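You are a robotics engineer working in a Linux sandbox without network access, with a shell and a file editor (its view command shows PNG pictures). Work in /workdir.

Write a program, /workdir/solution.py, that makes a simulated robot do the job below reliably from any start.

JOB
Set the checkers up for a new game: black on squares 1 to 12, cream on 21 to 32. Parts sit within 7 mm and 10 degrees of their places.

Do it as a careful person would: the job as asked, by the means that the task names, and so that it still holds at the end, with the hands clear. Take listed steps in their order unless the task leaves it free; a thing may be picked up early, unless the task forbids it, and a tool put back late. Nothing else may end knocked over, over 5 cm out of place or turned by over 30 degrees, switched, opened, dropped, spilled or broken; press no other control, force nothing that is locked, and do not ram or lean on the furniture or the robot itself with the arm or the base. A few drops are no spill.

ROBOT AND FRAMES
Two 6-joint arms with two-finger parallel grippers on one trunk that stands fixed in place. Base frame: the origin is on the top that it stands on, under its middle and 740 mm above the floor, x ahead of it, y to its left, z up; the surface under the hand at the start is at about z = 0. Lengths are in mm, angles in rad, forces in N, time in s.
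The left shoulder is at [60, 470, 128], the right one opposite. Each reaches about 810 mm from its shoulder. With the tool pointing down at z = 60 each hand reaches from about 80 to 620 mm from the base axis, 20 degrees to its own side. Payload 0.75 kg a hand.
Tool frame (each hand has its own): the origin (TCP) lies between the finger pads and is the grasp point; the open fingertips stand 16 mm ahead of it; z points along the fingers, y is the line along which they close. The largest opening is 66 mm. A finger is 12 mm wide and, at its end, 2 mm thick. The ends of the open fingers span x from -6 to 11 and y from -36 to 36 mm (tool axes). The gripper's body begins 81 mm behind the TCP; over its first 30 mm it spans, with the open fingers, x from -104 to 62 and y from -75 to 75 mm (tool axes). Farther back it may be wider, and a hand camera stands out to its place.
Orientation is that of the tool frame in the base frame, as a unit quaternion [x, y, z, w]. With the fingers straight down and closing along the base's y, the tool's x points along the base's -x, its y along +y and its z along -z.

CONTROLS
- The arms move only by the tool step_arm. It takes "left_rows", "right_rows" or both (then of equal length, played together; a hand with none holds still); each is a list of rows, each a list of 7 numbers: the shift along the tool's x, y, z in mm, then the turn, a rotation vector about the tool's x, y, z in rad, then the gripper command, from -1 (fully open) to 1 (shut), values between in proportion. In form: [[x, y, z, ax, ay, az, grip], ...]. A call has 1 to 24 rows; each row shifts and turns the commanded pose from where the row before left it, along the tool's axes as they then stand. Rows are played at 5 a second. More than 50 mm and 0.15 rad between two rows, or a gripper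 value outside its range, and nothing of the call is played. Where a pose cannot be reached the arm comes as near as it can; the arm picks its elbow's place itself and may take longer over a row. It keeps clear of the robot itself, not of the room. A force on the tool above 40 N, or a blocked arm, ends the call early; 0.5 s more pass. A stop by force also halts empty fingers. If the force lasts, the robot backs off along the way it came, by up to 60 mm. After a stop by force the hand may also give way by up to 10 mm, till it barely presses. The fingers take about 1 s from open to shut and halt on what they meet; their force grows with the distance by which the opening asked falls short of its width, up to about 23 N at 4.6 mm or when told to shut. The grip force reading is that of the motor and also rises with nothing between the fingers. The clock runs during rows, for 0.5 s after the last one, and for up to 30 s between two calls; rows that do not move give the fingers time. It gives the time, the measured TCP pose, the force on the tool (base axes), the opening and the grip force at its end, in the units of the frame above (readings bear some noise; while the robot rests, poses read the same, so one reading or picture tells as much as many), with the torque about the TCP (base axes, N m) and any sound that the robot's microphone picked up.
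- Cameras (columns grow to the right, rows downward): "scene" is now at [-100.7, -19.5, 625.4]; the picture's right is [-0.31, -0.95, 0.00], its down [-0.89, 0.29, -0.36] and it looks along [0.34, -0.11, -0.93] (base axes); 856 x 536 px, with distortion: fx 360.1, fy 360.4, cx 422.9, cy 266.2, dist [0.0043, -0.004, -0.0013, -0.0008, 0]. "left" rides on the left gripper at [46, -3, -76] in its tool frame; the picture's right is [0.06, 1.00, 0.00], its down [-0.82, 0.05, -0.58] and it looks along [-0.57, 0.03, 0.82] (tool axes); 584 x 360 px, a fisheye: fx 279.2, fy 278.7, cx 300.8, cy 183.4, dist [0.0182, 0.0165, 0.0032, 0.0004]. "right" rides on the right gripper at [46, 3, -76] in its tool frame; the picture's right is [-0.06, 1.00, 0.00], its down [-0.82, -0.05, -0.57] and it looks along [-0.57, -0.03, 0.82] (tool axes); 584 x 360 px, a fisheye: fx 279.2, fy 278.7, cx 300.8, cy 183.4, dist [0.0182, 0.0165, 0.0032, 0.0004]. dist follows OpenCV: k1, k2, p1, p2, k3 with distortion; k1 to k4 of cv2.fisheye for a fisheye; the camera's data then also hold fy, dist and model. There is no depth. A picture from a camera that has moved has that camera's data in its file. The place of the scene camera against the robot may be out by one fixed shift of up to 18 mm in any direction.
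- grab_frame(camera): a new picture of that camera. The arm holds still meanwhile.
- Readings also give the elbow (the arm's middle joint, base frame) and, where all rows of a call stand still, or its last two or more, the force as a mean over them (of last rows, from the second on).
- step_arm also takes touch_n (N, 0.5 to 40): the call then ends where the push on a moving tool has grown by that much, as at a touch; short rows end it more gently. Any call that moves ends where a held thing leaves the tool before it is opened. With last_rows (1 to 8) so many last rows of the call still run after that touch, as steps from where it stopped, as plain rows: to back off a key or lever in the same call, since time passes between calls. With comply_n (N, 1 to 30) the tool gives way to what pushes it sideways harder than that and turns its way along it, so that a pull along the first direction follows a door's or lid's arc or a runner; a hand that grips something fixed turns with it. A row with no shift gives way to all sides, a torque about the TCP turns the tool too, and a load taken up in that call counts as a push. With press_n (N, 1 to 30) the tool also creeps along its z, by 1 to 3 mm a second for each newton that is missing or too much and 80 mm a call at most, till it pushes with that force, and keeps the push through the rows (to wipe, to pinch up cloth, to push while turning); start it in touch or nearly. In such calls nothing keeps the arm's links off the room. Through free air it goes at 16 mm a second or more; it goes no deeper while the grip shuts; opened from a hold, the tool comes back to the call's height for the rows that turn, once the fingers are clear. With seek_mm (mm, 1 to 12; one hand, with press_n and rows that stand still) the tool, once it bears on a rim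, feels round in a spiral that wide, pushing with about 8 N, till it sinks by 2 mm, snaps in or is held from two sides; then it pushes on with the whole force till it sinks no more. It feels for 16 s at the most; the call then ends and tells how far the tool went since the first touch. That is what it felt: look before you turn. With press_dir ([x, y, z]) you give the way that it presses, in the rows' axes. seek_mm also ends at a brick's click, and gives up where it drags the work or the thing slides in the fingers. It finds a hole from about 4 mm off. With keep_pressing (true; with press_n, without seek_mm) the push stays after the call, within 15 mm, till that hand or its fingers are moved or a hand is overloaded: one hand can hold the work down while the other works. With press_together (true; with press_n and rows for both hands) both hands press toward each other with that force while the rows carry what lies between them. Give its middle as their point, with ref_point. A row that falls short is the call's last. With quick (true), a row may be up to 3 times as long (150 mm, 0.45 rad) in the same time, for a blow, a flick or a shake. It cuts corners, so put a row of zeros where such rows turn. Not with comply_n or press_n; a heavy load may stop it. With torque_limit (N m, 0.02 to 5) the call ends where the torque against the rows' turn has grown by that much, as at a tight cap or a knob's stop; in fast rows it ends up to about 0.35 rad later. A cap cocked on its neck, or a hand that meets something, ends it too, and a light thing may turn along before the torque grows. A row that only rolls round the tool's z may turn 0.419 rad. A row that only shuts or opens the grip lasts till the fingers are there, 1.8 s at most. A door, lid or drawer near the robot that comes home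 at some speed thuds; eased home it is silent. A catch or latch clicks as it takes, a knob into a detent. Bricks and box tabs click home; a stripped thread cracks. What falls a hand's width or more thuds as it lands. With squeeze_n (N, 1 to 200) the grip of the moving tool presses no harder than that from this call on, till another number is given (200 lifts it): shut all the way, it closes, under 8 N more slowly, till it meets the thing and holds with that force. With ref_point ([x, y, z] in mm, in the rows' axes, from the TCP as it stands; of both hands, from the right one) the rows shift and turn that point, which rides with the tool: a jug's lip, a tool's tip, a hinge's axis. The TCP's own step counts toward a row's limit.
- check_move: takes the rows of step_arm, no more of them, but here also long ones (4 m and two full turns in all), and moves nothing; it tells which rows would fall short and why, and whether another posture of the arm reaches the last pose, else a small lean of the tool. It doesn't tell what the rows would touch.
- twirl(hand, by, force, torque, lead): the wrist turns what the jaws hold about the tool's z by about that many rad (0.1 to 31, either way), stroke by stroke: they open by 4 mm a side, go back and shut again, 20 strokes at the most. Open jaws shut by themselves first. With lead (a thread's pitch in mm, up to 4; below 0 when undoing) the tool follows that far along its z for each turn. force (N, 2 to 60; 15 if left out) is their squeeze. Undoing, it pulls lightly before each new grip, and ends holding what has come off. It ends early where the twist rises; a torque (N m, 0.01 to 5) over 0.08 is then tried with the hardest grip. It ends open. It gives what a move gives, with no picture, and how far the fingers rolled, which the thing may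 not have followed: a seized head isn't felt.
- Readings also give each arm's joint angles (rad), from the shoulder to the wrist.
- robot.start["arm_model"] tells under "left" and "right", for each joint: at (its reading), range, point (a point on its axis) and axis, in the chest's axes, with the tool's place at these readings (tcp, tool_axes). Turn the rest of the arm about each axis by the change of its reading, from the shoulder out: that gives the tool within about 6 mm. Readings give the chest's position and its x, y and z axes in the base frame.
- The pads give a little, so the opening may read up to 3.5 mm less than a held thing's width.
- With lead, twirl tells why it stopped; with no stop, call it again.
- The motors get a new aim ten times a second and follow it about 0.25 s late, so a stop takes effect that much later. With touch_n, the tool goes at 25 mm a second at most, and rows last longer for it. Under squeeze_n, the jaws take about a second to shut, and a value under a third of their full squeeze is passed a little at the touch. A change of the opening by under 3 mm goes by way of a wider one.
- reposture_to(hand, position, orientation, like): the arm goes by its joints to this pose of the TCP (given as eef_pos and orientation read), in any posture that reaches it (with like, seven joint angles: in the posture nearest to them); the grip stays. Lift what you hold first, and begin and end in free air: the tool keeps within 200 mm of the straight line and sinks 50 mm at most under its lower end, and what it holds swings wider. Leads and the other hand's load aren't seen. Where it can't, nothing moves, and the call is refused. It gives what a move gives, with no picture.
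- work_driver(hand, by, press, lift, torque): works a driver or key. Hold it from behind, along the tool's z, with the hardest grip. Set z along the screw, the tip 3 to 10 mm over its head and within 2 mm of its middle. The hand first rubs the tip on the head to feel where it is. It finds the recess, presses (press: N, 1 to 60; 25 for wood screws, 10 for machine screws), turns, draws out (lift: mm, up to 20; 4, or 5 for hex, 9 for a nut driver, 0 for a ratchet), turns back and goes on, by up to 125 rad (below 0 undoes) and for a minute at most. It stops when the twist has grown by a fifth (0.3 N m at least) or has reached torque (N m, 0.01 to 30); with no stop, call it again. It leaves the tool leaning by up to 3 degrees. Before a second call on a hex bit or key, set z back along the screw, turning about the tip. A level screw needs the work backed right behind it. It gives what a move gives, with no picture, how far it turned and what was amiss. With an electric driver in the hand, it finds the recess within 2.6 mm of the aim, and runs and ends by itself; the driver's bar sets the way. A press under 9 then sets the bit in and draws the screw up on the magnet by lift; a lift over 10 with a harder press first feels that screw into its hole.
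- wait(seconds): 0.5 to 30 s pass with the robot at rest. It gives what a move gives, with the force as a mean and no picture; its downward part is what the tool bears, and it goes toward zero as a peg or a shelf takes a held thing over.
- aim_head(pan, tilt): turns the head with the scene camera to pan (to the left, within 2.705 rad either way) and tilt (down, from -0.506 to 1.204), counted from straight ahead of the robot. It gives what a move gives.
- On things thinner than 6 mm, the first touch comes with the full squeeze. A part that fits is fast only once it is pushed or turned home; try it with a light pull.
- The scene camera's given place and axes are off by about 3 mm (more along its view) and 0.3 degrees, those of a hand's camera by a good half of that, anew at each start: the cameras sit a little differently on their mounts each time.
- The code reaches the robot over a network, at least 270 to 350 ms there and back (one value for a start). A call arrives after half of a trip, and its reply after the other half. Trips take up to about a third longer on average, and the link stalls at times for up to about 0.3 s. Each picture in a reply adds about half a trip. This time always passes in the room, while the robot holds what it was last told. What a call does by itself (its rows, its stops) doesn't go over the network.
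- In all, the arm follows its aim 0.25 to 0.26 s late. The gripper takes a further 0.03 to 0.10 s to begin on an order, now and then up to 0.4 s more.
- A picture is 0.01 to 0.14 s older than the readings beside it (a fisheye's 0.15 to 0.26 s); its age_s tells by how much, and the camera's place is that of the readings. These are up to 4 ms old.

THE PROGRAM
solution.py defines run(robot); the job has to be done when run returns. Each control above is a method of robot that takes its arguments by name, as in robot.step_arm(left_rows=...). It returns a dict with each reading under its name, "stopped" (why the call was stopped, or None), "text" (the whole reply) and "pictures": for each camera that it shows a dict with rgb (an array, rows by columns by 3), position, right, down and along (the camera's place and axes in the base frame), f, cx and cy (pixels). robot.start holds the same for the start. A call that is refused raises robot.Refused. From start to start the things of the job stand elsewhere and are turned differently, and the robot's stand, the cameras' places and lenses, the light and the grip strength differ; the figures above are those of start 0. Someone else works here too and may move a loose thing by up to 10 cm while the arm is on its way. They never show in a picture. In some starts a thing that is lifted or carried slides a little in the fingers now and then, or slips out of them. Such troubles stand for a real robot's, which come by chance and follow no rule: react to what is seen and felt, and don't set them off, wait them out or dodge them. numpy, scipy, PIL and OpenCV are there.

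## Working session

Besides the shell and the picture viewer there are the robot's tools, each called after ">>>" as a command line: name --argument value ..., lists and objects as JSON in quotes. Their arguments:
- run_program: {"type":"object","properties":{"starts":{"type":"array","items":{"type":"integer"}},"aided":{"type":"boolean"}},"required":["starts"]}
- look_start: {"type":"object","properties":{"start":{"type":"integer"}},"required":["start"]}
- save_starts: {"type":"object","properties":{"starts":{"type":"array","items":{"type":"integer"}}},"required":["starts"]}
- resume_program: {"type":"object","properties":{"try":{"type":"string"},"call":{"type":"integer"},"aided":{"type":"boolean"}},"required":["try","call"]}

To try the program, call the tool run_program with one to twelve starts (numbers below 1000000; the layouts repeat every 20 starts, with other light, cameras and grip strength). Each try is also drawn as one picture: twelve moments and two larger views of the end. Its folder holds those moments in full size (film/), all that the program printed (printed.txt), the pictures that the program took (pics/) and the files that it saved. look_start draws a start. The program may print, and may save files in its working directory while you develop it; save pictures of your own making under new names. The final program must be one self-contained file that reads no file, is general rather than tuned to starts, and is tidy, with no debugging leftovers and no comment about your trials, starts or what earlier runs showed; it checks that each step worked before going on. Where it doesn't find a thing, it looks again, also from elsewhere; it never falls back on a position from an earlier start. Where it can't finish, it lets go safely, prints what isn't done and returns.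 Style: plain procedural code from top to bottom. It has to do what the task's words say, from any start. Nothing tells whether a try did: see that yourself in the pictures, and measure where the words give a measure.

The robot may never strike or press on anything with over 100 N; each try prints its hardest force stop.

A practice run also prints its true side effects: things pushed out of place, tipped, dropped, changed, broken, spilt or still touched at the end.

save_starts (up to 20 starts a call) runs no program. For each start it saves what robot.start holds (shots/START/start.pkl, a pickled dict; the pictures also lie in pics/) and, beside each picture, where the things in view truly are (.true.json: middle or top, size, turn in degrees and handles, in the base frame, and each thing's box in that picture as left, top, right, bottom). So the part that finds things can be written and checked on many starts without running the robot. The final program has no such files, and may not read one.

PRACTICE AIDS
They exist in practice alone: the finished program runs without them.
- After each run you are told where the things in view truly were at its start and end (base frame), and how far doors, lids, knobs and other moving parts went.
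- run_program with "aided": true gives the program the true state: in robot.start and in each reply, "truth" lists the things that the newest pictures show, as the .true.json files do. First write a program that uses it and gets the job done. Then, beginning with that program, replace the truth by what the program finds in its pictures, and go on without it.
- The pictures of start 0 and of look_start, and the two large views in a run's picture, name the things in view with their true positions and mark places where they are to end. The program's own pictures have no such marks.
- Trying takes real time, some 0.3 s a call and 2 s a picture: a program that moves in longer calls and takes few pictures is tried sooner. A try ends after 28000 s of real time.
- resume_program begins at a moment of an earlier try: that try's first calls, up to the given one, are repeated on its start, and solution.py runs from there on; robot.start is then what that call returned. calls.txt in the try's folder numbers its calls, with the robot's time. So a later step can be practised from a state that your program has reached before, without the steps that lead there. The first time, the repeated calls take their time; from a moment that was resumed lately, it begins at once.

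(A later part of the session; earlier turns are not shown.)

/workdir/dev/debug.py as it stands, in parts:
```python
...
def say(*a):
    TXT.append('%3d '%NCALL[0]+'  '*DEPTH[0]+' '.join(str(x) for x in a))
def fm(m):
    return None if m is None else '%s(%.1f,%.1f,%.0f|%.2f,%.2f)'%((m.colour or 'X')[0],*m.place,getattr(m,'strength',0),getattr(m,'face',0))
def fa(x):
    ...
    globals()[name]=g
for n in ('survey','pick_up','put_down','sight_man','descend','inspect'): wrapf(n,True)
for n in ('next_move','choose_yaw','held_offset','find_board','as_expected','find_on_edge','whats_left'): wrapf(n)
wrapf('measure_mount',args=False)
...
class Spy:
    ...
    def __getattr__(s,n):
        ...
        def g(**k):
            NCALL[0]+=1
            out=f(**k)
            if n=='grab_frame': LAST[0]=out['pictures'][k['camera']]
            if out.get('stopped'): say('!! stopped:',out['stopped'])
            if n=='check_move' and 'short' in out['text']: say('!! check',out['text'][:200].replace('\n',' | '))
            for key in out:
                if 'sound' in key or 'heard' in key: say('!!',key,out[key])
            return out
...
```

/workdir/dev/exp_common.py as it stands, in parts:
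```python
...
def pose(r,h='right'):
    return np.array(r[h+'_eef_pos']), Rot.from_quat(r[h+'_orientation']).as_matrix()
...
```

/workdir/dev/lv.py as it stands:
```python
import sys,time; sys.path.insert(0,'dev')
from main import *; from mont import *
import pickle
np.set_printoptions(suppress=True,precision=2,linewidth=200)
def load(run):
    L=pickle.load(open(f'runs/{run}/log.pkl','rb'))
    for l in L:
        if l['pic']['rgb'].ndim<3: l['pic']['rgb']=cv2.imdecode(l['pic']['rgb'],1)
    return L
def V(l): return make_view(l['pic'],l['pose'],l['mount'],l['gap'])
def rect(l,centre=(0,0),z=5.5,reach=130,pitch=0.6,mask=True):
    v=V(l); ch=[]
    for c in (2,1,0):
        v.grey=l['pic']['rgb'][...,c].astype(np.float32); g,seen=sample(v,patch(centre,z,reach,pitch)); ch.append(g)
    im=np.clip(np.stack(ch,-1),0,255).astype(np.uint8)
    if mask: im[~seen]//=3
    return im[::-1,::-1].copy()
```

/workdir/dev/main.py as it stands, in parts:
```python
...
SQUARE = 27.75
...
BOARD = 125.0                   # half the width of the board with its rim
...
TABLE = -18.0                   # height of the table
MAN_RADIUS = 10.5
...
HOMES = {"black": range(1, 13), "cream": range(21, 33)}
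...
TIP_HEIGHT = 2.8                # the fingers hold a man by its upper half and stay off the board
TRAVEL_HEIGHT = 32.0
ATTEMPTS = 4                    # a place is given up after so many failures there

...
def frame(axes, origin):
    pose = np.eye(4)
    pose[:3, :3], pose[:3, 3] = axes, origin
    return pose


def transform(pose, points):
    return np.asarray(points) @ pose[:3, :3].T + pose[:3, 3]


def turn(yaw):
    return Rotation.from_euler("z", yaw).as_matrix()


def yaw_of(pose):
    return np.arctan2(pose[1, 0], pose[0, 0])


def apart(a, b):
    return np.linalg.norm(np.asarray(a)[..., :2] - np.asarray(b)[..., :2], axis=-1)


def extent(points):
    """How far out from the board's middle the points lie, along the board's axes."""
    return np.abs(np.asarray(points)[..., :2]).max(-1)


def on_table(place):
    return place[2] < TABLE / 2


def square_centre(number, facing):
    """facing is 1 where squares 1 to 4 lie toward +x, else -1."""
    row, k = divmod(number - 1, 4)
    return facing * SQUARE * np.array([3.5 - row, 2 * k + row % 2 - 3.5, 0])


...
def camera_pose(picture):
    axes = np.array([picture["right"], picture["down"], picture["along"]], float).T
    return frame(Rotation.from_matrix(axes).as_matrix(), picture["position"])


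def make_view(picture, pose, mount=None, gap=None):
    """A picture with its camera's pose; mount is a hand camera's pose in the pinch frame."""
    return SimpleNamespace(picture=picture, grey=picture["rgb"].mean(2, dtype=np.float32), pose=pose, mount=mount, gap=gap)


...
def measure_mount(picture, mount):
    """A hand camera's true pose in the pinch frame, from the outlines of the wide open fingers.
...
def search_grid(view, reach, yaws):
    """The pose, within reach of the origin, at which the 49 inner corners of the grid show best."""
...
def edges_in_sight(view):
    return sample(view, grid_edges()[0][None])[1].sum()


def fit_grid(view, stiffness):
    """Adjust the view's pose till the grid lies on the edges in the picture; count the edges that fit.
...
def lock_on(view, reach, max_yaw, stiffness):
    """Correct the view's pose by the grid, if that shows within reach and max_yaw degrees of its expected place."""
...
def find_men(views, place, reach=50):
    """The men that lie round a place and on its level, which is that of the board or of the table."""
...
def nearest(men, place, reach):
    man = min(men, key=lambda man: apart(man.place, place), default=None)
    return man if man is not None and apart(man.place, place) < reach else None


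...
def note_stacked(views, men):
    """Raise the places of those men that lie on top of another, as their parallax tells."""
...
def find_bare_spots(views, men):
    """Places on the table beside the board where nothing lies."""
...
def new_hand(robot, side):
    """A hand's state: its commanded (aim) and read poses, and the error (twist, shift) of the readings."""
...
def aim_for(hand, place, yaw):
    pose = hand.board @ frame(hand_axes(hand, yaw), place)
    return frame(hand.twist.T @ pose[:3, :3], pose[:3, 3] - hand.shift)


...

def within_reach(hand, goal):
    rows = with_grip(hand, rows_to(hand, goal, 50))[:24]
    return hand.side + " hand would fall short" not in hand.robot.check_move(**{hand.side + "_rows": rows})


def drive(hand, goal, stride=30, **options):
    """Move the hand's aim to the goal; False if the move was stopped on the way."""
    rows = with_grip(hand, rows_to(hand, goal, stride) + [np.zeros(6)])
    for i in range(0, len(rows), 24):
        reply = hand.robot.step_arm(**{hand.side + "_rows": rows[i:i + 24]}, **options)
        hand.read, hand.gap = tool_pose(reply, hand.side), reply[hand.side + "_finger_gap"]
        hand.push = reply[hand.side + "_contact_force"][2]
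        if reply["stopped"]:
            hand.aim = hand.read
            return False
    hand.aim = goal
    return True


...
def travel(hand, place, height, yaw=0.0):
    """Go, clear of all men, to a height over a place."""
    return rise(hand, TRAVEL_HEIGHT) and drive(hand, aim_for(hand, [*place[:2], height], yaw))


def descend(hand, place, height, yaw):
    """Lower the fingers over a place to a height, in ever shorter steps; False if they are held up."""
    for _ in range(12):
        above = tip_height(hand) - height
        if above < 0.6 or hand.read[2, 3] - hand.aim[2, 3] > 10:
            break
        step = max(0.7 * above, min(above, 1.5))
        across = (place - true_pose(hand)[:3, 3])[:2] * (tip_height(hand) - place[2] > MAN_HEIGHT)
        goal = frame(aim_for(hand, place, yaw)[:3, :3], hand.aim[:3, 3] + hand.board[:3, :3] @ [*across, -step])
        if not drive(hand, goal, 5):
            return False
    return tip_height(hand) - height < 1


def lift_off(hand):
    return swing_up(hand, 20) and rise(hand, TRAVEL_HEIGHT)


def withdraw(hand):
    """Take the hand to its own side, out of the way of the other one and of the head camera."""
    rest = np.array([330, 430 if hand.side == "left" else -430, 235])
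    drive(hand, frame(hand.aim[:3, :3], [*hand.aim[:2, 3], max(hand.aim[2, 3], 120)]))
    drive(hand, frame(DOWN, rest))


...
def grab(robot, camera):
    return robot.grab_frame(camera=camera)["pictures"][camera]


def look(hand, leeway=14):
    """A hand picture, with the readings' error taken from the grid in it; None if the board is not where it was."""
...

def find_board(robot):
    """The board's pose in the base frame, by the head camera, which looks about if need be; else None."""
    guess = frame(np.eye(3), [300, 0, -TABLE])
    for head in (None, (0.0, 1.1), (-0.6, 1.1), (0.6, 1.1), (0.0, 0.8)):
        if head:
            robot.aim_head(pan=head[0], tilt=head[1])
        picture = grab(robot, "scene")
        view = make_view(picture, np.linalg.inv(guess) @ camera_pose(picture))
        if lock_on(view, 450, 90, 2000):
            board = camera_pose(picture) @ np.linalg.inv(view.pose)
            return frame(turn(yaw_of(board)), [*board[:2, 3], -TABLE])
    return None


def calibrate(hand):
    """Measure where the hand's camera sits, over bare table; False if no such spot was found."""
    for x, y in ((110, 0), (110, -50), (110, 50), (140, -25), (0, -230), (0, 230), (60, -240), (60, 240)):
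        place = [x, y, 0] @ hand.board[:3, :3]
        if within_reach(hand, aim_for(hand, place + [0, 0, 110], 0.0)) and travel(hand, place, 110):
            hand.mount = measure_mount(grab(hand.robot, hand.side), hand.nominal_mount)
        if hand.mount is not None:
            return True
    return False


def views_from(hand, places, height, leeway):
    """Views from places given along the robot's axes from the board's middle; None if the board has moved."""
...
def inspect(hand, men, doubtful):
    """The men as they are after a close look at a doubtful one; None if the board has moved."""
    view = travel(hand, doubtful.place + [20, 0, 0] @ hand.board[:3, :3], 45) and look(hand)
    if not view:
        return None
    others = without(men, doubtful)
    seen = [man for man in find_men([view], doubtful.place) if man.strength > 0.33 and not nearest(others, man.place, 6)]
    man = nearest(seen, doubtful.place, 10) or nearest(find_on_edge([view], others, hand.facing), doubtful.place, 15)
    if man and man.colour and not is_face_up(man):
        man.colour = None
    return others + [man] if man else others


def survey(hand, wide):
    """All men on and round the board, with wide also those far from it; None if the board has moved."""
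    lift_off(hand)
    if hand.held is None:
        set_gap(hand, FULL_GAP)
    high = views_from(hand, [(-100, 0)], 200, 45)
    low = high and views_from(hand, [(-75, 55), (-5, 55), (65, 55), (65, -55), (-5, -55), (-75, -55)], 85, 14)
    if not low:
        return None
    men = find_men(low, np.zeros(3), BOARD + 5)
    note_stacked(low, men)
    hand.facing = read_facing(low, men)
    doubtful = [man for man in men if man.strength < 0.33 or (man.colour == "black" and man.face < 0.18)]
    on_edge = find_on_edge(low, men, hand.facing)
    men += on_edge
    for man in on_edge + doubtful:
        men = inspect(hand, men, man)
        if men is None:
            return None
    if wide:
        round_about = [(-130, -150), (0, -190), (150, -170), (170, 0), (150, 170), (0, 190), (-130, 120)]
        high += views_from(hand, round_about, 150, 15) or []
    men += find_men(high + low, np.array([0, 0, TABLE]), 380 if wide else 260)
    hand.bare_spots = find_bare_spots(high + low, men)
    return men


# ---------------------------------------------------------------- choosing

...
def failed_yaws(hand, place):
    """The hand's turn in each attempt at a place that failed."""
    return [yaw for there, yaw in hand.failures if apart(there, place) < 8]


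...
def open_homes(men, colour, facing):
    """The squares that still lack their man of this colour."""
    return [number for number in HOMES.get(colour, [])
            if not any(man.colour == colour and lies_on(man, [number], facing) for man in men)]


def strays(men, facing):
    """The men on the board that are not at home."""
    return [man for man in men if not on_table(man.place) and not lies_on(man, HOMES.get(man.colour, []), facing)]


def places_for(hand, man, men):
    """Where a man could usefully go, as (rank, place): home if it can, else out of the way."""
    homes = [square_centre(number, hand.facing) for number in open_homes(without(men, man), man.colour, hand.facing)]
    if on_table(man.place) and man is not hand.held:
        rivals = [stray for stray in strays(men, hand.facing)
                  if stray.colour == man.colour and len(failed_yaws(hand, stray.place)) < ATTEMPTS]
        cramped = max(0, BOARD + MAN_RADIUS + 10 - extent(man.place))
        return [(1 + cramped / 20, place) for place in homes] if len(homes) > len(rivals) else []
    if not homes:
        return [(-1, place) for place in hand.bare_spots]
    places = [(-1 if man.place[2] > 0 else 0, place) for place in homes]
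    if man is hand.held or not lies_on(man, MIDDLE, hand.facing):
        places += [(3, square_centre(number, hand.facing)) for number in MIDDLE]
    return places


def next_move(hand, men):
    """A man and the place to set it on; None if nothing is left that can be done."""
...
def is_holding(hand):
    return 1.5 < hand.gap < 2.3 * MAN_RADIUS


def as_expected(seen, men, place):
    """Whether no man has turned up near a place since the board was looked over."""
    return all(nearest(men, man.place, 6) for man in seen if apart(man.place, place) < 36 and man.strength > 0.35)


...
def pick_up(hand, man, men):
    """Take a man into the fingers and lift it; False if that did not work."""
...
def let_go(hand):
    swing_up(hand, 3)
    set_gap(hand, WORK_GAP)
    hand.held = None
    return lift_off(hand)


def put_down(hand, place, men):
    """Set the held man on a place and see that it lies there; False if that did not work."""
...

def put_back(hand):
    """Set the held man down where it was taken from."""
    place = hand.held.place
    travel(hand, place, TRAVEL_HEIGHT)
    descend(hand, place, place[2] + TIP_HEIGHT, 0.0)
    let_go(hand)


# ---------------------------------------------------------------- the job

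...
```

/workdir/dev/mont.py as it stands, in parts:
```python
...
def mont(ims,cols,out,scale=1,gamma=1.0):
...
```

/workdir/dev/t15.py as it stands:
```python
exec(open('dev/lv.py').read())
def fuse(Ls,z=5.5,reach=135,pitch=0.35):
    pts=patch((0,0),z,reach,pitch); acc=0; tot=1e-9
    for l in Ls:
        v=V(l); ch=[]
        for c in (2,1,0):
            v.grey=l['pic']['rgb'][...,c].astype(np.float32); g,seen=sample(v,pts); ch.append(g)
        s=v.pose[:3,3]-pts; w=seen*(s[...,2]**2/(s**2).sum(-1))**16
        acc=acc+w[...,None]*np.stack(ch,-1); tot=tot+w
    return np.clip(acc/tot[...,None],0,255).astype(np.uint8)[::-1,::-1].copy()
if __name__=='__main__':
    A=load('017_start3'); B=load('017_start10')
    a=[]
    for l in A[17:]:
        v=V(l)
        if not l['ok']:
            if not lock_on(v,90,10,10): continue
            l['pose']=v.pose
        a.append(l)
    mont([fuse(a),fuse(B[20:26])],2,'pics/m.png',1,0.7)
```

```bash
cd /workdir && cat > dev/t25.py <<'E'
exec(open('dev/t15.py').read().split("if __name__")[0])
for s in range(20):
    st=pickle.load(open(f'shots/{s}/start.pkl','rb')); pic=st['pictures']['scene']
    guess=frame(np.eye(3),[300,0,-TABLE]); view=make_view(pic,np.linalg.inv(guess)@camera_pose(pic))
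    t=time.time(); ok=lock_on(view,450,90,2000); B=camera_pose(pic)@np.linalg.inv(view.pose)
    men=find_men([view],np.array([0,0,TABLE]),400)
    print(s,ok,' '.join('%s(%.0f,%.0f|%.2f r%.0f)'%(m.colour[0],*m.place[:2],m.strength,apart(transform(B,m.place),(60,-470))) for m in men))
E
python dev/t25.py
```

```text
0 True c(-84,189|0.59 r516) b(-5,264|0.59 r609) b(388,231|0.39 r805) b(-214,139|0.30 r451) c(122,-140|0.29 r371) b(387,279|0.28 r838) b(363,76|0.26 r690) b(391,92|0.25 r722) b(-274,143|0.25 r459) b(333,244|0.23 r776)
1 True c(6,-180|0.59 r235) c(-128,288|0.51 r592) b(224,-40|0.38 r494) c(352,201|0.34 r743) c(354,114|0.30 r689) b(354,251|0.28 r779) b(-267,-389|0.28 r113) b(-216,197|0.27 r497) b(327,49|0.27 r630) b(383,202|0.26 r766) b(-385,-387|0.26 r208) b(317,62|0.25 r628) c(310,393|0.25 r858) c(346,264|0.24 r782) b(-277,137|0.23 r444)
2 True c(-163,62|0.66 r386) b(-105,322|0.55 r652) c(145,-154|0.46 r425) c(360,118|0.43 r747) c(303,229|0.37 r774) c(301,118|0.35 r699) b(331,48|0.35 r683) b(-325,140|0.30 r461) b(-266,198|0.29 r513) c(357,208|0.28 r800) b(-266,139|0.27 r454) c(300,97|0.27 r685) b(307,331|0.27 r851) c(357,57|0.27 r710) c(359,368|0.26 r914) c(-226,-364|0.26 r54) b(368,272|0.25 r851) c(383,197|0.25 r812) c(302,202|0.25 r755) b(381,138|0.25 r775) b(187,87|0.25 r592) b(327,304|0.24 r845) b(332,204|0.23 r779) c(-215,-377|0.23 r71)
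3 True b(-3,224|0.51 r573) c(158,173|0.43 r605) c(164,-164|0.43 r397) b(-217,197|0.28 r509) b(-99,-344|0.25 r110) c(-173,-348|0.25 r48) b(-276,137|0.24 r454)
4 True c(-131,151|0.65 r463) b(12,185|0.58 r536) c(21,-146|0.52 r274) c(-174,-347|0.30 r49) b(-267,-387|0.26 r103) b(-252,212|0.24 r521)
5 True c(7,-145|0.47 r253) b(-179,103|0.44 r401) c(46,247|0.38 r595) b(-277,138|0.30 r442) b(-217,197|0.24 r495) b(-243,-221|0.23 r89)
6 True c(-18,218|0.63 r556) b(22,195|0.55 r548) c(149,-104|0.54 r400) b(-215,143|0.25 r452)
7 True c(99,170|0.63 r512) c(36,-187|0.45 r245) b(-34,287|0.43 r557) b(391,-373|0.26 r606) b(-216,248|0.25 r493)
8 True b(-54,384|0.63 r694) c(111,-191|0.50 r331) c(-188,111|0.49 r406) b(-217,137|0.27 r432)
9 True c(-123,264|0.56 r565) b(-143,108|0.56 r407) c(90,-155|0.44 r318) b(-273,142|0.28 r445) c(-249,-382|0.24 r101) b(-235,206|0.23 r504)
10 True b(91,166|0.55 r536) c(95,-187|0.47 r303) c(164,265|0.37 r658) b(-218,196|0.33 r487) b(-279,195|0.27 r493) b(-268,-388|0.25 r126) b(-102,-346|0.23 r105)
11 True c(-231,75|0.66 r378) c(91,-194|0.46 r300) b(71,218|0.34 r581) b(-269,-386|0.25 r117) c(-182,-367|0.23 r66)
12 True c(38,224|0.43 r538) b(161,142|0.42 r539) c(119,-143|0.30 r340) b(-216,249|0.27 r506) c(-268,-338|0.24 r105) c(-158,-293|0.24 r56) c(-146,-388|0.23 r142) b(391,-377|0.23 r604)
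13 True c(-35,267|0.66 r587) c(93,-163|0.64 r323) b(-147,95|0.47 r395) b(-273,142|0.25 r443) b(-254,212|0.23 r511)
14 True c(159,172|0.53 r593) b(-20,308|0.42 r640) b(-276,138|0.31 r457) b(-270,-388|0.27 r115) b(-216,197|0.26 r509)
15 True c(47,-163|0.67 r268) c(99,172|0.65 r549) b(162,-56|0.44 r423) b(-217,201|0.27 r499) b(-215,141|0.25 r439) b(-275,142|0.24 r448)
16 True c(-156,86|0.62 r405) b(-19,225|0.48 r588) b(-374,142|0.36 r442) c(112,-139|0.31 r437) b(-365,-390|0.25 r118) b(-207,-346|0.24 r104)
17 True c(17,273|0.57 r607) b(55,181|0.47 r539) c(33,-195|0.40 r246) b(-216,199|0.27 r497) b(-274,140|0.24 r446) c(-162,-361|0.24 r69)
18 True b(-148,213|0.54 r509) c(-189,288|0.52 r583) c(81,-168|0.45 r297) b(-267,-390|0.31 r124) b(-274,196|0.29 r498) b(-215,197|0.23 r493) c(-279,-378|0.23 r124)
19 True c(-83,224|0.56 r541) b(108,206|0.52 r597) b(-275,139|0.33 r448) b(-215,198|0.27 r502) b(-215,138|0.24 r441)
```

```bash
cd /workdir && cat > dev/push.py <<'E'
import sys,re,glob,numpy as np
np.set_printoptions(suppress=True,precision=1,linewidth=200)
for f in sorted(sum([glob.glob('runs/'+a+'*/trace.txt') for a in sys.argv[1:]],[])):
    Z=[]
    for t in open(f):
        m=re.search(r'drive \[([^\]]*)\].*tip (-?[\d.]+) lag \[([^\]]*)\].*gap ([\d.]+) push (-?[\d.]+)',t)
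        if m:
            d=[float(x) for x in m.group(1).split()]; l=[float(x) for x in m.group(3).split()]
            Z.append(d+l+[float(m.group(i)) for i in (2,4,5)])
    Z=np.array(Z); s=(Z[:,2]<0)&(np.hypot(Z[:,0],Z[:,1])<6)&(np.hypot(Z[:,3],Z[:,4])<12)
    hi=s&(Z[:,6]>6); lo=s&(Z[:,6]<=6)
    print(f[5:-10],'free push',np.percentile(Z[hi,8],[0,50,100]),'lag',np.percentile(Z[hi,5],[0,50,100]),'low push',np.sort(Z[lo,8])[-6:],'lag',np.sort(Z[lo,5])[-3:])
E
python dev/push.py 019; awk '$1>=413 && $1<=432' runs/019_start11/trace.txt | grep "drive\|look\|!!" | cut -c1-150
```

```text
019_start10 free push [0.3 2.8 4.1] lag [-1.8  2.8  4.8] low push [3.6 3.7 3.7 3.9 3.9 4. ] lag [4.2 4.3 4.4]
019_start11 free push [1.  3.1 4.3] lag [0.4 3.8 5.2] low push [3.6 3.7 3.8 3.9 4.1 9.2] lag [4.7 4.7 5.1]
019_start3 free push [-0.1  3.   4.4] lag [-3.1  2.6  6.6] low push [3.5 3.5 3.6 3.7 3.7 3.7] lag [6.  6.3 6.4]
019_start5 free push [-0.3  3.   4.5] lag [-3.7  2.5  4.1] low push [3.8 3.9 4.  4.  4.8 8. ] lag [3.7 3.7 4. ]
413     look #81  n 39 at [  80.  -206.9   31.6] tip 31.5 dshift [0. 0. 0.] twist [ 0.9 -1.3  3. ]
414     drive [  8.9   5.3 -18.6] -> at [  90.2 -203.    13.2] tip 13.1 lag [-5.8 -1.4 -0.2] tilt [-0.8  0.1] gap 37.7 push 0.7 
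415     drive [-1.3  1.4 -5.7] -> at [  93.1 -200.8   11.1] tip 10.9 lag [-1.7 -0.6  3.3] tilt [-0.1  0.4] gap 37.7 push 2.2 
416     drive [-4.2 -0.8 -4.1] -> at [  90.4 -201.1    6.8] tip 6.7 lag [-0.1 -0.1  3.2] tilt [0.  0.4] gap 37.7 push 3.3 
417     drive [-1.5 -0.5 -1.5] -> at [  88.7 -201.7    5. ] tip 4.8 lag [-0.4 -0.2  2.8] tilt [-0.1  0.4] gap 37.7 push 2.1 
418     look #82  n 17 at [  88.6 -201.6    4.9] tip 4.7 dshift [0. 0. 0.] twist [ 0.9 -1.3  3. ]
419     drive [ 0.3 -0.6 -9.6] -> at [  89.2 -201.6   -4.1] tip -4.2 lag [-0.2  0.5  3.4] tilt [0.  0.4] gap 37.7 push 2.6 
420     drive [-0.3 -0.5 -3.4] -> at [  88.9 -201.5   -7.2] tip -7.3 lag [-0.2  1.1  3.6] tilt [0.2 0.4] gap 37.7 push 3.5 
421     drive [ 0.1 -0.6 -1.5] -> at [  88.9 -201.8   -7.6] tip -7.7 lag [-0.3  1.5  4.7] tilt [0.2 0.4] gap 37.7 push 2.7 
422     drive [ 0.1 -0.3 -1.3] -> at [  89.1 -202.1   -8.9] tip -9.0 lag [-0.2  1.5  4.7] tilt [0.2 0.4] gap 37.7 push 2.2 
423     look #83  n 9 at [  88.8 -202.3   -9.3] tip -9.5 dshift [0. 0. 0.] twist [ 0.9 -1.3  3. ]
424     drive [-0.4 -0.6 -2.5] -> at [  88.5 -202.7  -12.2] tip -12.3 lag [-0.3  1.5  3.9] tilt [0.2 0.4] gap 37.7 push 2.3 
425     drive [-0.  -0.2 -0.7] -> at [  88.4 -203.1  -13. ] tip -13.1 lag [-0.4  1.3  3.8] tilt [0.2 0.4] gap 37.7 push 3.7 
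426   !! stopped: stopped in row 8 (right hand): the force on the tool changed by as much as was asked; the commanded pose now lies on the row's line,
426   drive [  0.   0. -12.] -> at [  88.9 -202.9  -17.7] tip -17.8 lag [0. 0. 0.] tilt [0.2 0.4] gap 37.9 push 1.1 STOPPED
427   drive [0. 0. 0.] -> at [  88.3 -203.3  -17.6] tip -17.6 lag [-0.5 -0.4  0.1] tilt [0.  0.3] gap 19.6 push -0.3 
428   drive [ 7.2  2.7 20.3] -> at [  93.4 -201.9   -0.2] tip -0.8 lag [-2.7 -1.7 -2.8] tilt [2.8 1.4] gap 19.6 push -3.0 
429   drive [ 0.   0.  29.4] -> at [  89.6 -203.5   26.2] tip 25.8 lag [-6.5 -3.3 -5.8] tilt [2.3 1.2] gap 19.6 push -4.9 
431   drive [-145.8  158.3    0. ] -> at [-50.7 -47.2  30.8] tip 30.7 lag [-1.4 -5.6 -1.2] tilt [ 0.2 -0.8] gap 19.6 push -1.1 
432   look #84  n 136 at [-51.6 -47.7  31. ] tip 30.8 dshift [-0.7 -0.3 -0.2] twist [ 0.9 -1.3  3.1]
```

```bash
cd /workdir && python - <<'E'
s=open('dev/main.py').read()
def rep(a,b):
    global s
    assert s.count(a)==1,(s.count(a),a)
    s=s.replace(a,b)
def section(start,end,new):
    global s
    i=s.index(start); j=s.index(end) if end else len(s)
    s=s[:i]+new+s[j:]
rep('''ATTEMPTS = 4 ''','''ARM_RANGE = 578.0               # how far from its shoulder a hand works with the fingers down
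ATTEMPTS = 4 ''')
rep("hand.read[2, 3] - hand.aim[2, 3] > 10","hand.push > 15")
rep('''    """Move the hand's aim to the goal; False if the move was stopped on the way."""''','''    """Move the hand's aim to the goal; False if the move was stopped or fell short."""''')
rep('''        if reply["stopped"]:
''','''        if reply["stopped"] or hand.side + " hand out of reach" in reply["text"]:
''')
rep('''def within_reach(hand, goal):''','''def in_range(hand, place):
    return apart(aim_for(hand, place, 0.0)[:3, 3], hand.shoulder) < ARM_RANGE


def within_reach(hand, goal):''')
section('def find_board(robot):','def calibrate(','''def head_view(robot):
    """A view of the head camera that is locked on the board, for which it looks about if need be; else None."""
    guess = frame(np.eye(3), [300, 0, -TABLE])
    for head in (None, (0.0, 1.1), (-0.6, 1.1), (0.6, 1.1), (0.0, 0.8)):
        if head:
            robot.aim_head(pan=head[0], tilt=head[1])
        picture = grab(robot, "scene")
        view = make_view(picture, np.linalg.inv(guess) @ camera_pose(picture))
        if lock_on(view, 450, 90, 2000):
            return view
    return None


def find_board(hand):
    """Tell a withdrawn hand anew where the board lies in the base frame; False if it is not to be seen."""
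    view = head_view(hand.robot)
    if view is None:
        return False
    board = camera_pose(view.picture) @ np.linalg.inv(view.pose)
    hand.board, hand.twist, hand.shift = frame(turn(yaw_of(board)), [*board[:2, 3], -TABLE]), np.eye(3), np.zeros(3)
    return True


''')
rep('''    view = travel(hand, doubtful.place + [20, 0, 0] @ hand.board[:3, :3], 45) and look(hand)
    if not view:
''','''    travel(hand, doubtful.place + [20, 0, 0] @ hand.board[:3, :3], 45)
    view = look(hand)
    if view is None:
''')
rep('''def survey(hand, wide):
    """All men on and round the board, with wide also those far from it; None if the board has moved."""''','''def survey(hand):
    """All men on and round the board; None if the board has moved."""''')
rep("    note_stacked(low, men)\n","    note_stacked(low, [man for man in men if len(failed_yaws(hand, man.place)) < 2])\n")
section('    if wide:\n','# ---------------------------------------------------------------- choosing','''    men += find_men(high + low, np.array([0, 0, TABLE]), 260)
    hand.bare_spots = find_bare_spots(high + low, men)
    return men


def search_table(hand, men):
    """The men that the head camera sees on the table, beside those that are known."""
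    withdraw(hand)
    hand.robot.aim_head(pan=0.0, tilt=1.1)
    view = head_view(hand.robot)
    seen = find_men([view], np.array([0, 0, TABLE]), 420) if view else []
    return [man for man in seen if man.strength > 0.33 and not nearest(men, man.place, 15)]


''')
rep('''        cramped = max(0, BOARD + MAN_RADIUS + 10 - extent(man.place))
        return [(1 + cramped / 20, place) for place in homes] if len(homes) > len(rivals) else []
''','''        rank = 2 - man.strength + max(0, BOARD + MAN_RADIUS + 10 - extent(man.place)) / 20 + (not in_range(hand, man.place))
        return [(rank, place) for place in homes] if len(homes) > len(rivals) else []
''')
rep("places += [(3, square_centre","places += [(4, square_centre")
section('# ---------------------------------------------------------------- the job',None,'''def fetch(helper, hand, man, men):
    """Have the other hand bring a man that is out of range to a bare spot beside the board; False if that did not work."""
    hand.attempt = man.place, None
    withdraw(hand)
    if not find_board(helper):
        return False
    spots = [spot for spot in hand.bare_spots if in_range(hand, spot) and in_range(helper, spot)]
    if not spots or not in_range(helper, man.place):
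        return False
    spot = min(spots, key=lambda spot: apart(spot, man.place))
    done = (calibrate(helper) and views_from(helper, [(-60, np.copysign(110, helper.shoulder[1]))], 120, 45)
            and pick_up(helper, man, men) and put_down(helper, spot, men))
    leave(helper)
    return done


def leave(hand):
    """Withdraw a hand, and first set down what it holds where that was taken from."""
    if hand.held and is_holding(hand):
        travel(hand, hand.held.place, TRAVEL_HEIGHT)
        descend(hand, hand.held.place, hand.held.place[2] + TIP_HEIGHT, 0.0)
        let_go(hand)
    lift_off(hand)
    withdraw(hand)


# ---------------------------------------------------------------- the job

def whats_left(men, facing):
    """What is not done, in words; empty if the board is set up."""
    left = ["square %d lacks its %s man" % (number, colour) for colour in HOMES for number in open_homes(men, colour, facing)]
    return "; ".join(left + ["a man is astray on the board" for _ in strays(men, facing)])


def set_up(hand, helper):
    """Move men till the board is set up; returns what is not done, in words."""
    men, left = None, "the board could not be looked over"
    for _ in range(80):
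        if hand.held and not is_holding(hand):
            hand.held = None
        fresh = men is None
        if fresh:
            men = survey(hand)
        if men is None:
            withdraw(hand)
            if not find_board(hand):
                return "the board is no longer to be seen"
            continue
        left = whats_left(men, hand.facing)
        move = next_move(hand, men)
        if fresh and left and not move and not hand.held:
            men += search_table(hand, men)
            move = next_move(hand, men)
        if fresh and not move:
            return left
        if not move or (on_table(move[0].place) and not fresh):
            men = None
            continue
        man, place = move
        if hand.held or in_range(hand, man.place) or not on_table(man.place):
            done = (hand.held or pick_up(hand, man, men)) and put_down(hand, place, men)
        else:
            done = fetch(helper, hand, man, men)
        if not done:
            hand.failures.append(hand.attempt)
            men = None
    return left or "the board was not checked at the end"


def run(robot):
    hand, helper = new_hand(robot, "right"), new_hand(robot, "left")
    withdraw(helper)
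    withdraw(hand)
    if not find_board(hand):
        print("Not done: the board is not to be seen.")
        return
    if hand.board[1, 3] > 0:
        helper.board = hand.board
        hand, helper = helper, hand
    left = set_up(hand, helper) if calibrate(hand) else "the hand's camera does not show the fingers"
    leave(hand)
    print("Not done: %s." % left if left else "The checkers are set up.")
''')
section('def put_back(','def fetch(','')
rep('''        place = [x, y, 0] @ hand.board[:3, :3]
        if within_reach(hand, aim_for(hand, place + [0, 0, 110], 0.0)) and travel(hand, place, 110):
            hand.mount = measure_mount(grab(hand.robot, hand.side), hand.nominal_mount)
        if hand.mount is not None:
            return True
    return False
''','''        place = [x, y, 110] @ hand.board[:3, :3]
        if hand.mount is None and within_reach(hand, aim_for(hand, place, 0.0)) and travel(hand, place, 110):
            hand.mount = measure_mount(grab(hand.robot, hand.side), hand.nominal_mount)
    return hand.mount is not None
''')
open('dev/main.py','w').write(s)
d=open('dev/debug.py').read()
d=d.replace("'descend','inspect')","'descend','inspect','fetch','search_table')").replace("'find_board','as_expected'","'find_board','calibrate','as_expected'")
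d=d.replace("            if n=='check_move'","            if 'out of reach' in out.get('text','') and n=='step_arm': say('!! short',[l for l in out['text'].split('\\n') if 'out of reach' in l])\n            if n=='check_move'")
open('dev/debug.py','w').write(d)
E
cat > dev/exp7.py <<'E'

_set_up=set_up
def set_up(hand,helper):
    # clear two men of each colour off the game by pretending they are lost: every table man gets used
    men=survey(hand)
    men+=search_table(hand,men)
    say('TABLE',fa([m for m in men if on_table(m.place)]))
    free=[17,18,5,12,9]
    for man in [m for m in men if on_table(m.place)]:
        men2=survey(hand); men2+=[m for m in [man] if not nearest(men2,m.place,25)]
        man=nearest([m for m in men2 if on_table(m.place)],man.place,25)
        say('TRY',fm(man),in_range(hand,man.place))
        if not in_range(hand,man.place):
            if not fetch(helper,hand,man,men2): continue
            men2=survey(hand); man=nearest([m for m in men2 if on_table(m.place)],man.place,25)
        r=pick_up(hand,man,men2) and put_down(hand,square_centre(free.pop(0),hand.facing),men2)
        print(fm(man),r)
        if hand.held: leave(hand)
    return ''
E
cat dev/main.py dev/debug.py dev/exp7.py > solution.py && python -c "import solution"
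```

```text
(no output)
```

>>> run_program --starts '[8,11,14,0,5]'

```text
start 8: the program ran to its end; ended at 422 s after 300 calls; force stops 0; side effects: none; picture: runs/021_start8/film.png
truly, at the start (base frame, mm): checker middle [351.0, -262.0, 21.0], turned 4.0 degrees; checker middle [351.0, -206.0, 21.0], turned -68.0 degrees; checker middle [352.0, -151.0, 21.0], turned -33.0 degrees; checker middle [351.0, -95.0, 21.0], turned -170.0 degrees; checker middle [323.0, -178.0, 21.0], turned -28.0 degrees; checker middle [323.0, -123.0, 21.0], turned 18.0 degrees; checker middle [324.0, -68.0, 21.0], turned 91.0 degrees; checker middle [156.0, -234.0, 21.0], turned 104.0 degrees; checker middle [157.0, -178.0, 21.0], turned -132.0 degrees; checker middle [158.0, -123.0, 21.0], turned -86.0 degrees; checker middle [158.0, -68.0, 21.0], turned -5.0 degrees; checker middle [184.0, -262.0, 21.0], turned -61.0 degrees; checker middle [184.0, -151.0, 21.0], turned -107.0 degrees; checker middle [212.0, -178.0, 21.0], turned -17.0 degrees; checker middle [214.0, -68.0, 21.0], turned -79.0 degrees; checker middle [270.0, -234.0, 21.0], turned -128.0 degrees
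truly, at the end (base frame, mm): checker middle [352.0, -262.0, 21.0], turned 4.0 degrees; checker middle [351.0, -206.0, 21.0], turned -68.0 degrees; checker middle [352.0, -151.0, 21.0], turned -33.0 degrees; checker middle [351.0, -96.0, 21.0], turned -170.0 degrees; checker middle [324.0, -179.0, 21.0], turned -27.0 degrees; checker middle [324.0, -123.0, 21.0], turned 18.0 degrees; checker middle [324.0, -68.0, 21.0], turned 91.0 degrees; checker middle [157.0, -235.0, 21.0], turned 104.0 degrees; checker middle [158.0, -179.0, 21.0], turned -132.0 degrees; checker middle [158.0, -124.0, 21.0], turned -85.0 degrees; checker middle [158.0, -69.0, 21.0], turned -5.0 degrees; checker middle [184.0, -262.0, 21.0], turned -61.0 degrees; checker middle [184.0, -152.0, 21.0], turned -107.0 degrees; checker middle [213.0, -179.0, 21.0], turned -17.0 degrees; checker middle [214.0, -68.0, 21.0], turned -79.0 degrees; checker middle [271.0, -234.0, 21.0], turned -128.0 degrees
c(-14.8,-97.7,0|0.57,0.49) True
c(-187.8,111.3,-18|0.54,0.55) False
b(-13.4,-40.9,0|0.63,0.45) True
b(-275.5,195.4,-18|0.34,0.20) False
The checkers are set up.
calls 300 surveys 6 picks 5 fails 2 cpu 73

start 11: the program ran to its end; ended at 396 s after 293 calls; force stops 0; side effects: none; picture: runs/021_start11/film.png
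truly, at the start (base frame, mm): checker middle [351.0, -262.0, 21.0], turned 4.0 degrees; checker middle [351.0, -206.0, 21.0], turned -68.0 degrees; checker middle [352.0, -151.0, 21.0], turned -33.0 degrees; checker middle [351.0, -95.0, 21.0], turned -170.0 degrees; checker middle [323.0, -178.0, 21.0], turned -28.0 degrees; checker middle [323.0, -123.0, 21.0], turned 18.0 degrees; checker middle [324.0, -68.0, 21.0], turned 91.0 degrees; checker middle [156.0, -234.0, 21.0], turned 104.0 degrees; checker middle [157.0, -178.0, 21.0], turned -132.0 degrees; checker middle [158.0, -123.0, 21.0], turned -86.0 degrees; checker middle [158.0, -68.0, 21.0], turned -5.0 degrees; checker middle [184.0, -262.0, 21.0], turned -61.0 degrees; checker middle [184.0, -151.0, 21.0], turned -107.0 degrees; checker middle [212.0, -178.0, 21.0], turned -17.0 degrees; checker middle [214.0, -68.0, 21.0], turned -79.0 degrees; checker middle [270.0, -234.0, 21.0], turned -128.0 degrees
truly, at the end (base frame, mm): checker middle [351.0, -262.0, 21.0], turned 4.0 degrees; checker middle [351.0, -206.0, 21.0], turned -68.0 degrees; checker middle [351.0, -151.0, 21.0], turned -33.0 degrees; checker middle [351.0, -95.0, 21.0], turned -170.0 degrees; checker middle [323.0, -179.0, 21.0], turned -28.0 degrees; checker middle [323.0, -123.0, 21.0], turned 18.0 degrees; checker middle [324.0, -68.0, 21.0], turned 91.0 degrees; checker middle [156.0, -234.0, 21.0], turned 104.0 degrees; checker middle [157.0, -178.0, 21.0], turned -132.0 degrees; checker middle [158.0, -123.0, 21.0], turned -86.0 degrees; checker middle [158.0, -68.0, 21.0], turned -5.0 degrees; checker middle [183.0, -261.0, 21.0], turned -61.0 degrees; checker middle [183.0, -151.0, 21.0], turned -107.0 degrees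; checker middle [212.0, -178.0, 21.0], turned -17.0 degrees; checker middle [214.0, -68.0, 21.0], turned -79.0 degrees; checker middle [270.0, -234.0, 21.0], turned -128.0 degrees
c(-14.1,-96.5,0|0.79,0.49) True
b(-14.8,-41.2,0|0.71,0.42) True
c(69.1,-69.4,0|0.63,0.49) True
The checkers are set up.
calls 293 surveys 5 picks 4 fails 0 cpu 67

start 14: the program ran to its end; ended at 469 s after 326 calls; force stops 0; side effects: none; picture: runs/021_start14/film.png
truly, at the start (base frame, mm): checker middle [351.0, -262.0, 21.0], turned 4.0 degrees; checker middle [351.0, -206.0, 21.0], turned -68.0 degrees; checker middle [351.0, -151.0, 21.0], turned -33.0 degrees; checker middle [351.0, -95.0, 21.0], turned -170.0 degrees; checker middle [323.0, -179.0, 21.0], turned -28.0 degrees; checker middle [323.0, -123.0, 21.0], turned 18.0 degrees; checker middle [324.0, -68.0, 21.0], turned 91.0 degrees; checker middle [156.0, -234.0, 21.0], turned 104.0 degrees; checker middle [157.0, -179.0, 21.0], turned -132.0 degrees; checker middle [158.0, -123.0, 21.0], turned -86.0 degrees; checker middle [158.0, -68.0, 21.0], turned -5.0 degrees; checker middle [184.0, -262.0, 21.0], turned -61.0 degrees; checker middle [184.0, -151.0, 21.0], turned -107.0 degrees; checker middle [212.0, -179.0, 21.0], turned -17.0 degrees; checker middle [214.0, -68.0, 21.0], turned -79.0 degrees; checker middle [270.0, -234.0, 21.0], turned -128.0 degrees
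truly, at the end (base frame, mm): checker middle [351.0, -262.0, 21.0], turned 4.0 degrees; checker middle [351.0, -206.0, 21.0], turned -68.0 degrees; checker middle [351.0, -151.0, 21.0], turned -33.0 degrees; checker middle [351.0, -95.0, 21.0], turned -170.0 degrees; checker middle [323.0, -179.0, 21.0], turned -28.0 degrees; checker middle [323.0, -123.0, 21.0], turned 18.0 degrees; checker middle [324.0, -68.0, 21.0], turned 91.0 degrees; checker middle [156.0, -234.0, 21.0], turned 104.0 degrees; checker middle [157.0, -179.0, 21.0], turned -132.0 degrees; checker middle [158.0, -123.0, 21.0], turned -86.0 degrees; checker middle [158.0, -68.0, 21.0], turned -5.0 degrees; checker middle [184.0, -262.0, 21.0], turned -61.0 degrees; checker middle [184.0, -151.0, 21.0], turned -107.0 degrees; checker middle [212.0, -179.0, 21.0], turned -17.0 degrees; checker middle [214.0, -68.0, 21.0], turned -79.0 degrees; checker middle [270.0, -234.0, 21.0], turned -128.0 degrees
c(-15.3,-96.4,0|0.80,0.44) True
c(138.1,-89.2,-18|0.31,0.50) False
b(-15.9,-40.5,0|0.66,0.48) True
The checkers are set up.
calls 326 surveys 6 picks 5 fails 1 cpu 78

start 0: the program ran to its end; ended at 330 s after 238 calls; force stops 0; side effects: none; picture: runs/021_start0/film.png
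truly, at the start (base frame, mm): checker middle [351.0, -262.0, 21.0], turned 4.0 degrees; checker middle [351.0, -206.0, 21.0], turned -68.0 degrees; checker middle [352.0, -151.0, 21.0], turned -33.0 degrees; checker middle [351.0, -95.0, 21.0], turned -170.0 degrees; checker middle [323.0, -178.0, 21.0], turned -28.0 degrees; checker middle [323.0, -123.0, 21.0], turned 18.0 degrees; checker middle [324.0, -68.0, 21.0], turned 91.0 degrees; checker middle [156.0, -234.0, 21.0], turned 104.0 degrees; checker middle [157.0, -178.0, 21.0], turned -132.0 degrees; checker middle [158.0, -123.0, 21.0], turned -86.0 degrees; checker middle [158.0, -68.0, 21.0], turned -5.0 degrees; checker middle [184.0, -262.0, 21.0], turned -61.0 degrees; checker middle [184.0, -151.0, 21.0], turned -107.0 degrees; checker middle [212.0, -178.0, 21.0], turned -17.0 degrees; checker middle [214.0, -68.0, 21.0], turned -79.0 degrees; checker middle [270.0, -234.0, 21.0], turned -128.0 degrees
truly, at the end (base frame, mm): checker middle [351.0, -262.0, 21.0], turned 4.0 degrees; checker middle [351.0, -206.0, 21.0], turned -68.0 degrees; checker middle [352.0, -151.0, 21.0], turned -33.0 degrees; checker middle [351.0, -95.0, 21.0], turned -170.0 degrees; checker middle [323.0, -178.0, 21.0], turned -28.0 degrees; checker middle [323.0, -123.0, 21.0], turned 18.0 degrees; checker middle [324.0, -68.0, 21.0], turned 91.0 degrees; checker middle [156.0, -234.0, 21.0], turned 104.0 degrees; checker middle [158.0, -178.0, 21.0], turned -132.0 degrees; checker middle [158.0, -123.0, 21.0], turned -86.0 degrees; checker middle [158.0, -68.0, 21.0], turned -5.0 degrees; checker middle [184.0, -262.0, 21.0], turned -61.0 degrees; checker middle [184.0, -151.0, 21.0], turned -107.0 degrees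; checker middle [212.0, -178.0, 21.0], turned -17.0 degrees; checker middle [214.0, -68.0, 21.0], turned -79.0 degrees; checker middle [270.0, -234.0, 21.0], turned -128.0 degrees
c(-81.3,189.1,-18|0.65,0.62) False
b(-15.4,-96.3,0|0.61,0.30) True
c(119.3,-139.4,-18|0.29,0.18) False
The checkers are set up.
calls 238 surveys 5 picks 4 fails 2 cpu 64

start 5: the program ran to its end; ended at 367 s after 256 calls; force stops 0; side effects: none; picture: runs/021_start5/film.png
truly, at the start (base frame, mm): checker middle [351.0, -262.0, 21.0], turned 4.0 degrees; checker middle [351.0, -206.0, 21.0], turned -68.0 degrees; checker middle [352.0, -151.0, 21.0], turned -33.0 degrees; checker middle [351.0, -95.0, 21.0], turned -170.0 degrees; checker middle [323.0, -178.0, 21.0], turned -28.0 degrees; checker middle [323.0, -123.0, 21.0], turned 18.0 degrees; checker middle [324.0, -68.0, 21.0], turned 91.0 degrees; checker middle [156.0, -234.0, 21.0], turned 104.0 degrees; checker middle [157.0, -178.0, 21.0], turned -132.0 degrees; checker middle [158.0, -123.0, 21.0], turned -86.0 degrees; checker middle [158.0, -68.0, 21.0], turned -5.0 degrees; checker middle [184.0, -262.0, 21.0], turned -61.0 degrees; checker middle [184.0, -151.0, 21.0], turned -107.0 degrees; checker middle [212.0, -178.0, 21.0], turned -17.0 degrees; checker middle [214.0, -68.0, 21.0], turned -79.0 degrees; checker middle [270.0, -234.0, 21.0], turned -128.0 degrees
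truly, at the end (base frame, mm): checker middle [351.0, -262.0, 21.0], turned 4.0 degrees; checker middle [351.0, -206.0, 21.0], turned -68.0 degrees; checker middle [352.0, -151.0, 21.0], turned -33.0 degrees; checker middle [351.0, -95.0, 21.0], turned -170.0 degrees; checker middle [323.0, -179.0, 21.0], turned -28.0 degrees; checker middle [323.0, -123.0, 21.0], turned 18.0 degrees; checker middle [324.0, -68.0, 21.0], turned 91.0 degrees; checker middle [156.0, -234.0, 21.0], turned 104.0 degrees; checker middle [158.0, -179.0, 21.0], turned -132.0 degrees; checker middle [158.0, -123.0, 21.0], turned -86.0 degrees; checker middle [158.0, -68.0, 21.0], turned -5.0 degrees; checker middle [184.0, -262.0, 21.0], turned -61.0 degrees; checker middle [184.0, -151.0, 21.0], turned -107.0 degrees; checker middle [212.0, -179.0, 21.0], turned -17.0 degrees; checker middle [214.0, -68.0, 21.0], turned -79.0 degrees; checker middle [270.0, -234.0, 21.0], turned -128.0 degrees
c(7.6,-144.8,-18|0.78,0.65) False
c(-14.5,-97.7,0|0.84,0.38) True
b(-14.8,-41.9,0|0.46,0.43) True
The checkers are set up.
calls 256 surveys 5 picks 4 fails 1 cpu 63
```

```bash
cd /workdir && cat > dev/fails.py <<'E'
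import sys,re,glob
N=int(sys.argv[1])
for f in sorted(sum([glob.glob('runs/'+a+'*/trace.txt') for a in sys.argv[2:]],[])):
    T=open(f).read().split('\n'); c=0
    for i,t in enumerate(T):
        if re.search(r'< (pick_up|put_down|fetch) += (False|None)',t):
            j=max(k for k in range(i) if re.search(r'> (pick_up|put_down|fetch)',T[k]))
            print('==',f[5:-10],re.sub(r'\s+',' ',T[j])[:80]); c+=1
            L=[x for x in T[j+1:i] if not re.search(r'[<>] (sight_man|descend)|as_expected.*True|!! check',x)]
            L=[x for x in L if 'choose_yaw' in x][:1]+[x for x in L if 'choose_yaw' not in x][-N:]
            for x in L: print('   ',re.sub(r'\s+',' ',re.sub(r'tilt \[[^\]]*\]|twist.*','',x))[:150])
            if c>5: break
E
python dev/fails.py 7 021
```

```text
== 021_start0  60 > pick_up c(-83.6,189.2,-18|0.65,0.41)
     61 choose_yaw [-83.6 189.2 -18. ] = 0.00
     67 look #16 n 32 at [-80.6 188.6 4.2] tip 3.8 dshift [0. 0. 0.] 
     67 find_men [-80.9 189.1 -18. ] = [c(-81.3,189.1,-18|0.87,0.62)]
     68 drive [-0.7 0.5 -8.9] -> at [-80.4 190.1 -1.1] tip -1.3 lag [ 3.3 0.7 -0. ] gap 38.0 push 3.6 
     69 drive [-0.9 -0.9 -5.4] -> at [-80.8 188.9 -7.2] tip -7.5 lag [ 3.8 0.5 -0.7] gap 38.0 push 2.7 
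     70 drive [-0.5 0.2 -1.5] -> at [-80.8 188.3 -9.7] tip -10.0 lag [ 4.2 -0.3 -1.7] gap 38.0 push 3.3 
     71 look #17 n 19 at [-80.6 188.1 -9.8] tip -10.1 dshift [0. 0. 0.] 
     71 find_men [-81.3 189.1 -18. ] = [b(-81.6,188.8,-18|0.72,0.48)]
== 021_start0 232 > pick_up c(119.3,-139.4,-18|0.29,0.18)
    233 choose_yaw [ 119.3 -139.4 -18. ] = 1.57
    234 drive [195.5 -84.7 -53.9] -> at [ 110.3 -140.9 34.8] tip 34.6 lag [-8.9 -1.5 2.8] gap 37.8 push 0.1 
    235 look #52 LOST n 81 at [ 110.6 -141.1 34.4] tip 34.2 dshift [0. 0. 0.] 
== 021_start14 184 > pick_up c(137.0,-89.3,-18|0.31,0.27)
    185 choose_yaw [137. -89.3 -18. ] = 0.00
    192 look #43 n 10 at [137.8 -88.7 5.1] tip 4.8 dshift [0. 0. 0.] 
    192 find_men [137.9 -88.2 -18. ] = [c(138.1,-89.2,-18|0.60,0.50)]
    193 drive [ 0.3 -0.5 -9.7] -> at [138.7 -88.1 -4.3] tip -4.6 lag [-0.5 4.7 3.6] gap 37.7 push 3.4 
    194 drive [-0.6 -1.2 -3.1] -> at [138.2 -89.2 -7. ] tip -7.3 lag [-0.4 4.7 4. ] gap 37.7 push 4.3 
    195 drive [-0.1 -0.1 -1.5] -> at [137.9 -89.4 -10. ] tip -10.3 lag [-0.7 4.6 2.5] gap 37.7 push 2.8 
    196 look #44 n 8 at [137.9 -89.6 -9.7] tip -10.0 dshift [0. 0. 0.] 
    196 find_men [138.1 -89.2 -18. ] = [b(138.5,-89.9,-18|0.42,0.39)]
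== 021_start5  58 > pick_up c(7.6,-144.8,-18|0.78,0.65)
     59 choose_yaw [ 7.6 -144.8 -18. ] = 1.57
     60 drive [ 81.5 -90.1 -53.6] -> at [ 9.9 -145.2 34. ] tip 33.8 lag [ 2.3 -0.4 2. ] gap 38.0 push 0.9 
     61 look #14 LOST n 191 at [ 9.4 -145.1 34. ] tip 33.8 dshift [0. 0. 0.] 
== 021_start8 116 > pick_up c(-187.4,111.0,-18|0.54,0.17)
    117 choose_yaw [-187.4 111. -18. ] = 0.00
    124 look #28 n 64 at [-187.7 113.6 5.7] tip 5.4 dshift [ 0.6 0.2 -0.1] 
    124 find_men [-188.2 111.3 -18. ] = [c(-187.8,111.3,-18|0.77,0.55)]
    125 drive [ -0.1 -2.3 -10.1] -> at [-188.2 111.9 -2.2] tip -2.4 lag [ 0.2 -1.9 -0.1] gap 37.6 push 3.1 
    126 drive [ 0.4 -0.6 -4.6] -> at [-187.8 110.8 -7.3] tip -7.5 lag [ 0.2 -2.4 -0.6] gap 37.6 push 2.9 
    127 drive [-0. 0.5 -1.5] -> at [-187.9 110.3 -8.8] tip -9.0 lag [ 0.1 -3.4 -0.6] gap 37.6 push 2.8 
    128 look #29 n 45 at [-187.7 110.5 -8.7] tip -9.0 dshift [0. 0. 0.] 
    128 find_men [-187.8 111.3 -18. ] = [b(-188.2,111.7,-18|0.65,0.47)]
== 021_start8 284 > pick_up b(-275.5,195.4,-18|0.34,0.20)
    297 choose_yaw [-275.5 195.4 -18. ] = None
```

```bash
cd /workdir && cat > dev/t26.py <<'E'
exec(open('dev/t15.py').read().split("if __name__")[0])
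ims=[]
for r,i in (('021_start0',52),('021_start5',14)):
    l=load(r)[i]; v=V(l); p0=v.pose.copy()
    g=search_grid(v,44,np.radians(np.arange(-7.5,8,2.5))); print('search',g[:3,3],np.degrees(yaw_of(g)))
    v.pose=np.linalg.inv(g)@v.pose; n=fit_grid(v,10); print('fit',n,edges_in_sight(v),(v.pose-p0)[:3,3])
    rc=search_grid(v,2.2*SQUARE,[0]); print('recount',rc[:3,3])
    v=V(l); n=fit_grid(v,10); print('direct',n,edges_in_sight(v),(v.pose-p0)[:3,3],fit_grid(v,10),(v.pose-p0)[:3,3])
    ims+=[l['pic']['rgb'][...,::-1].copy(),rect(l,(0,-50),0,160,0.9)]
mont(ims,2,'pics/m.png')
E
python dev/t26.py
```

```text
search [-33.31  -4.95   0.  ] -7.499999999999999
fit 10 49 [  6.25  81.75 -72.29]
recount [-20.81  32.38   0.  ]
direct 22 79 [ 4.95  1.27 -4.07] 22 [ 5.04  1.5  -5.44]
search [4.62 2.31 0.  ] 0.0
fit 117 191 [-1.4   0.41  0.  ]
recount [55.5  0.   0. ]
direct 115 191 [-1.43  0.43 -0.06] 115 [-1.44  0.43 -0.  ]
```

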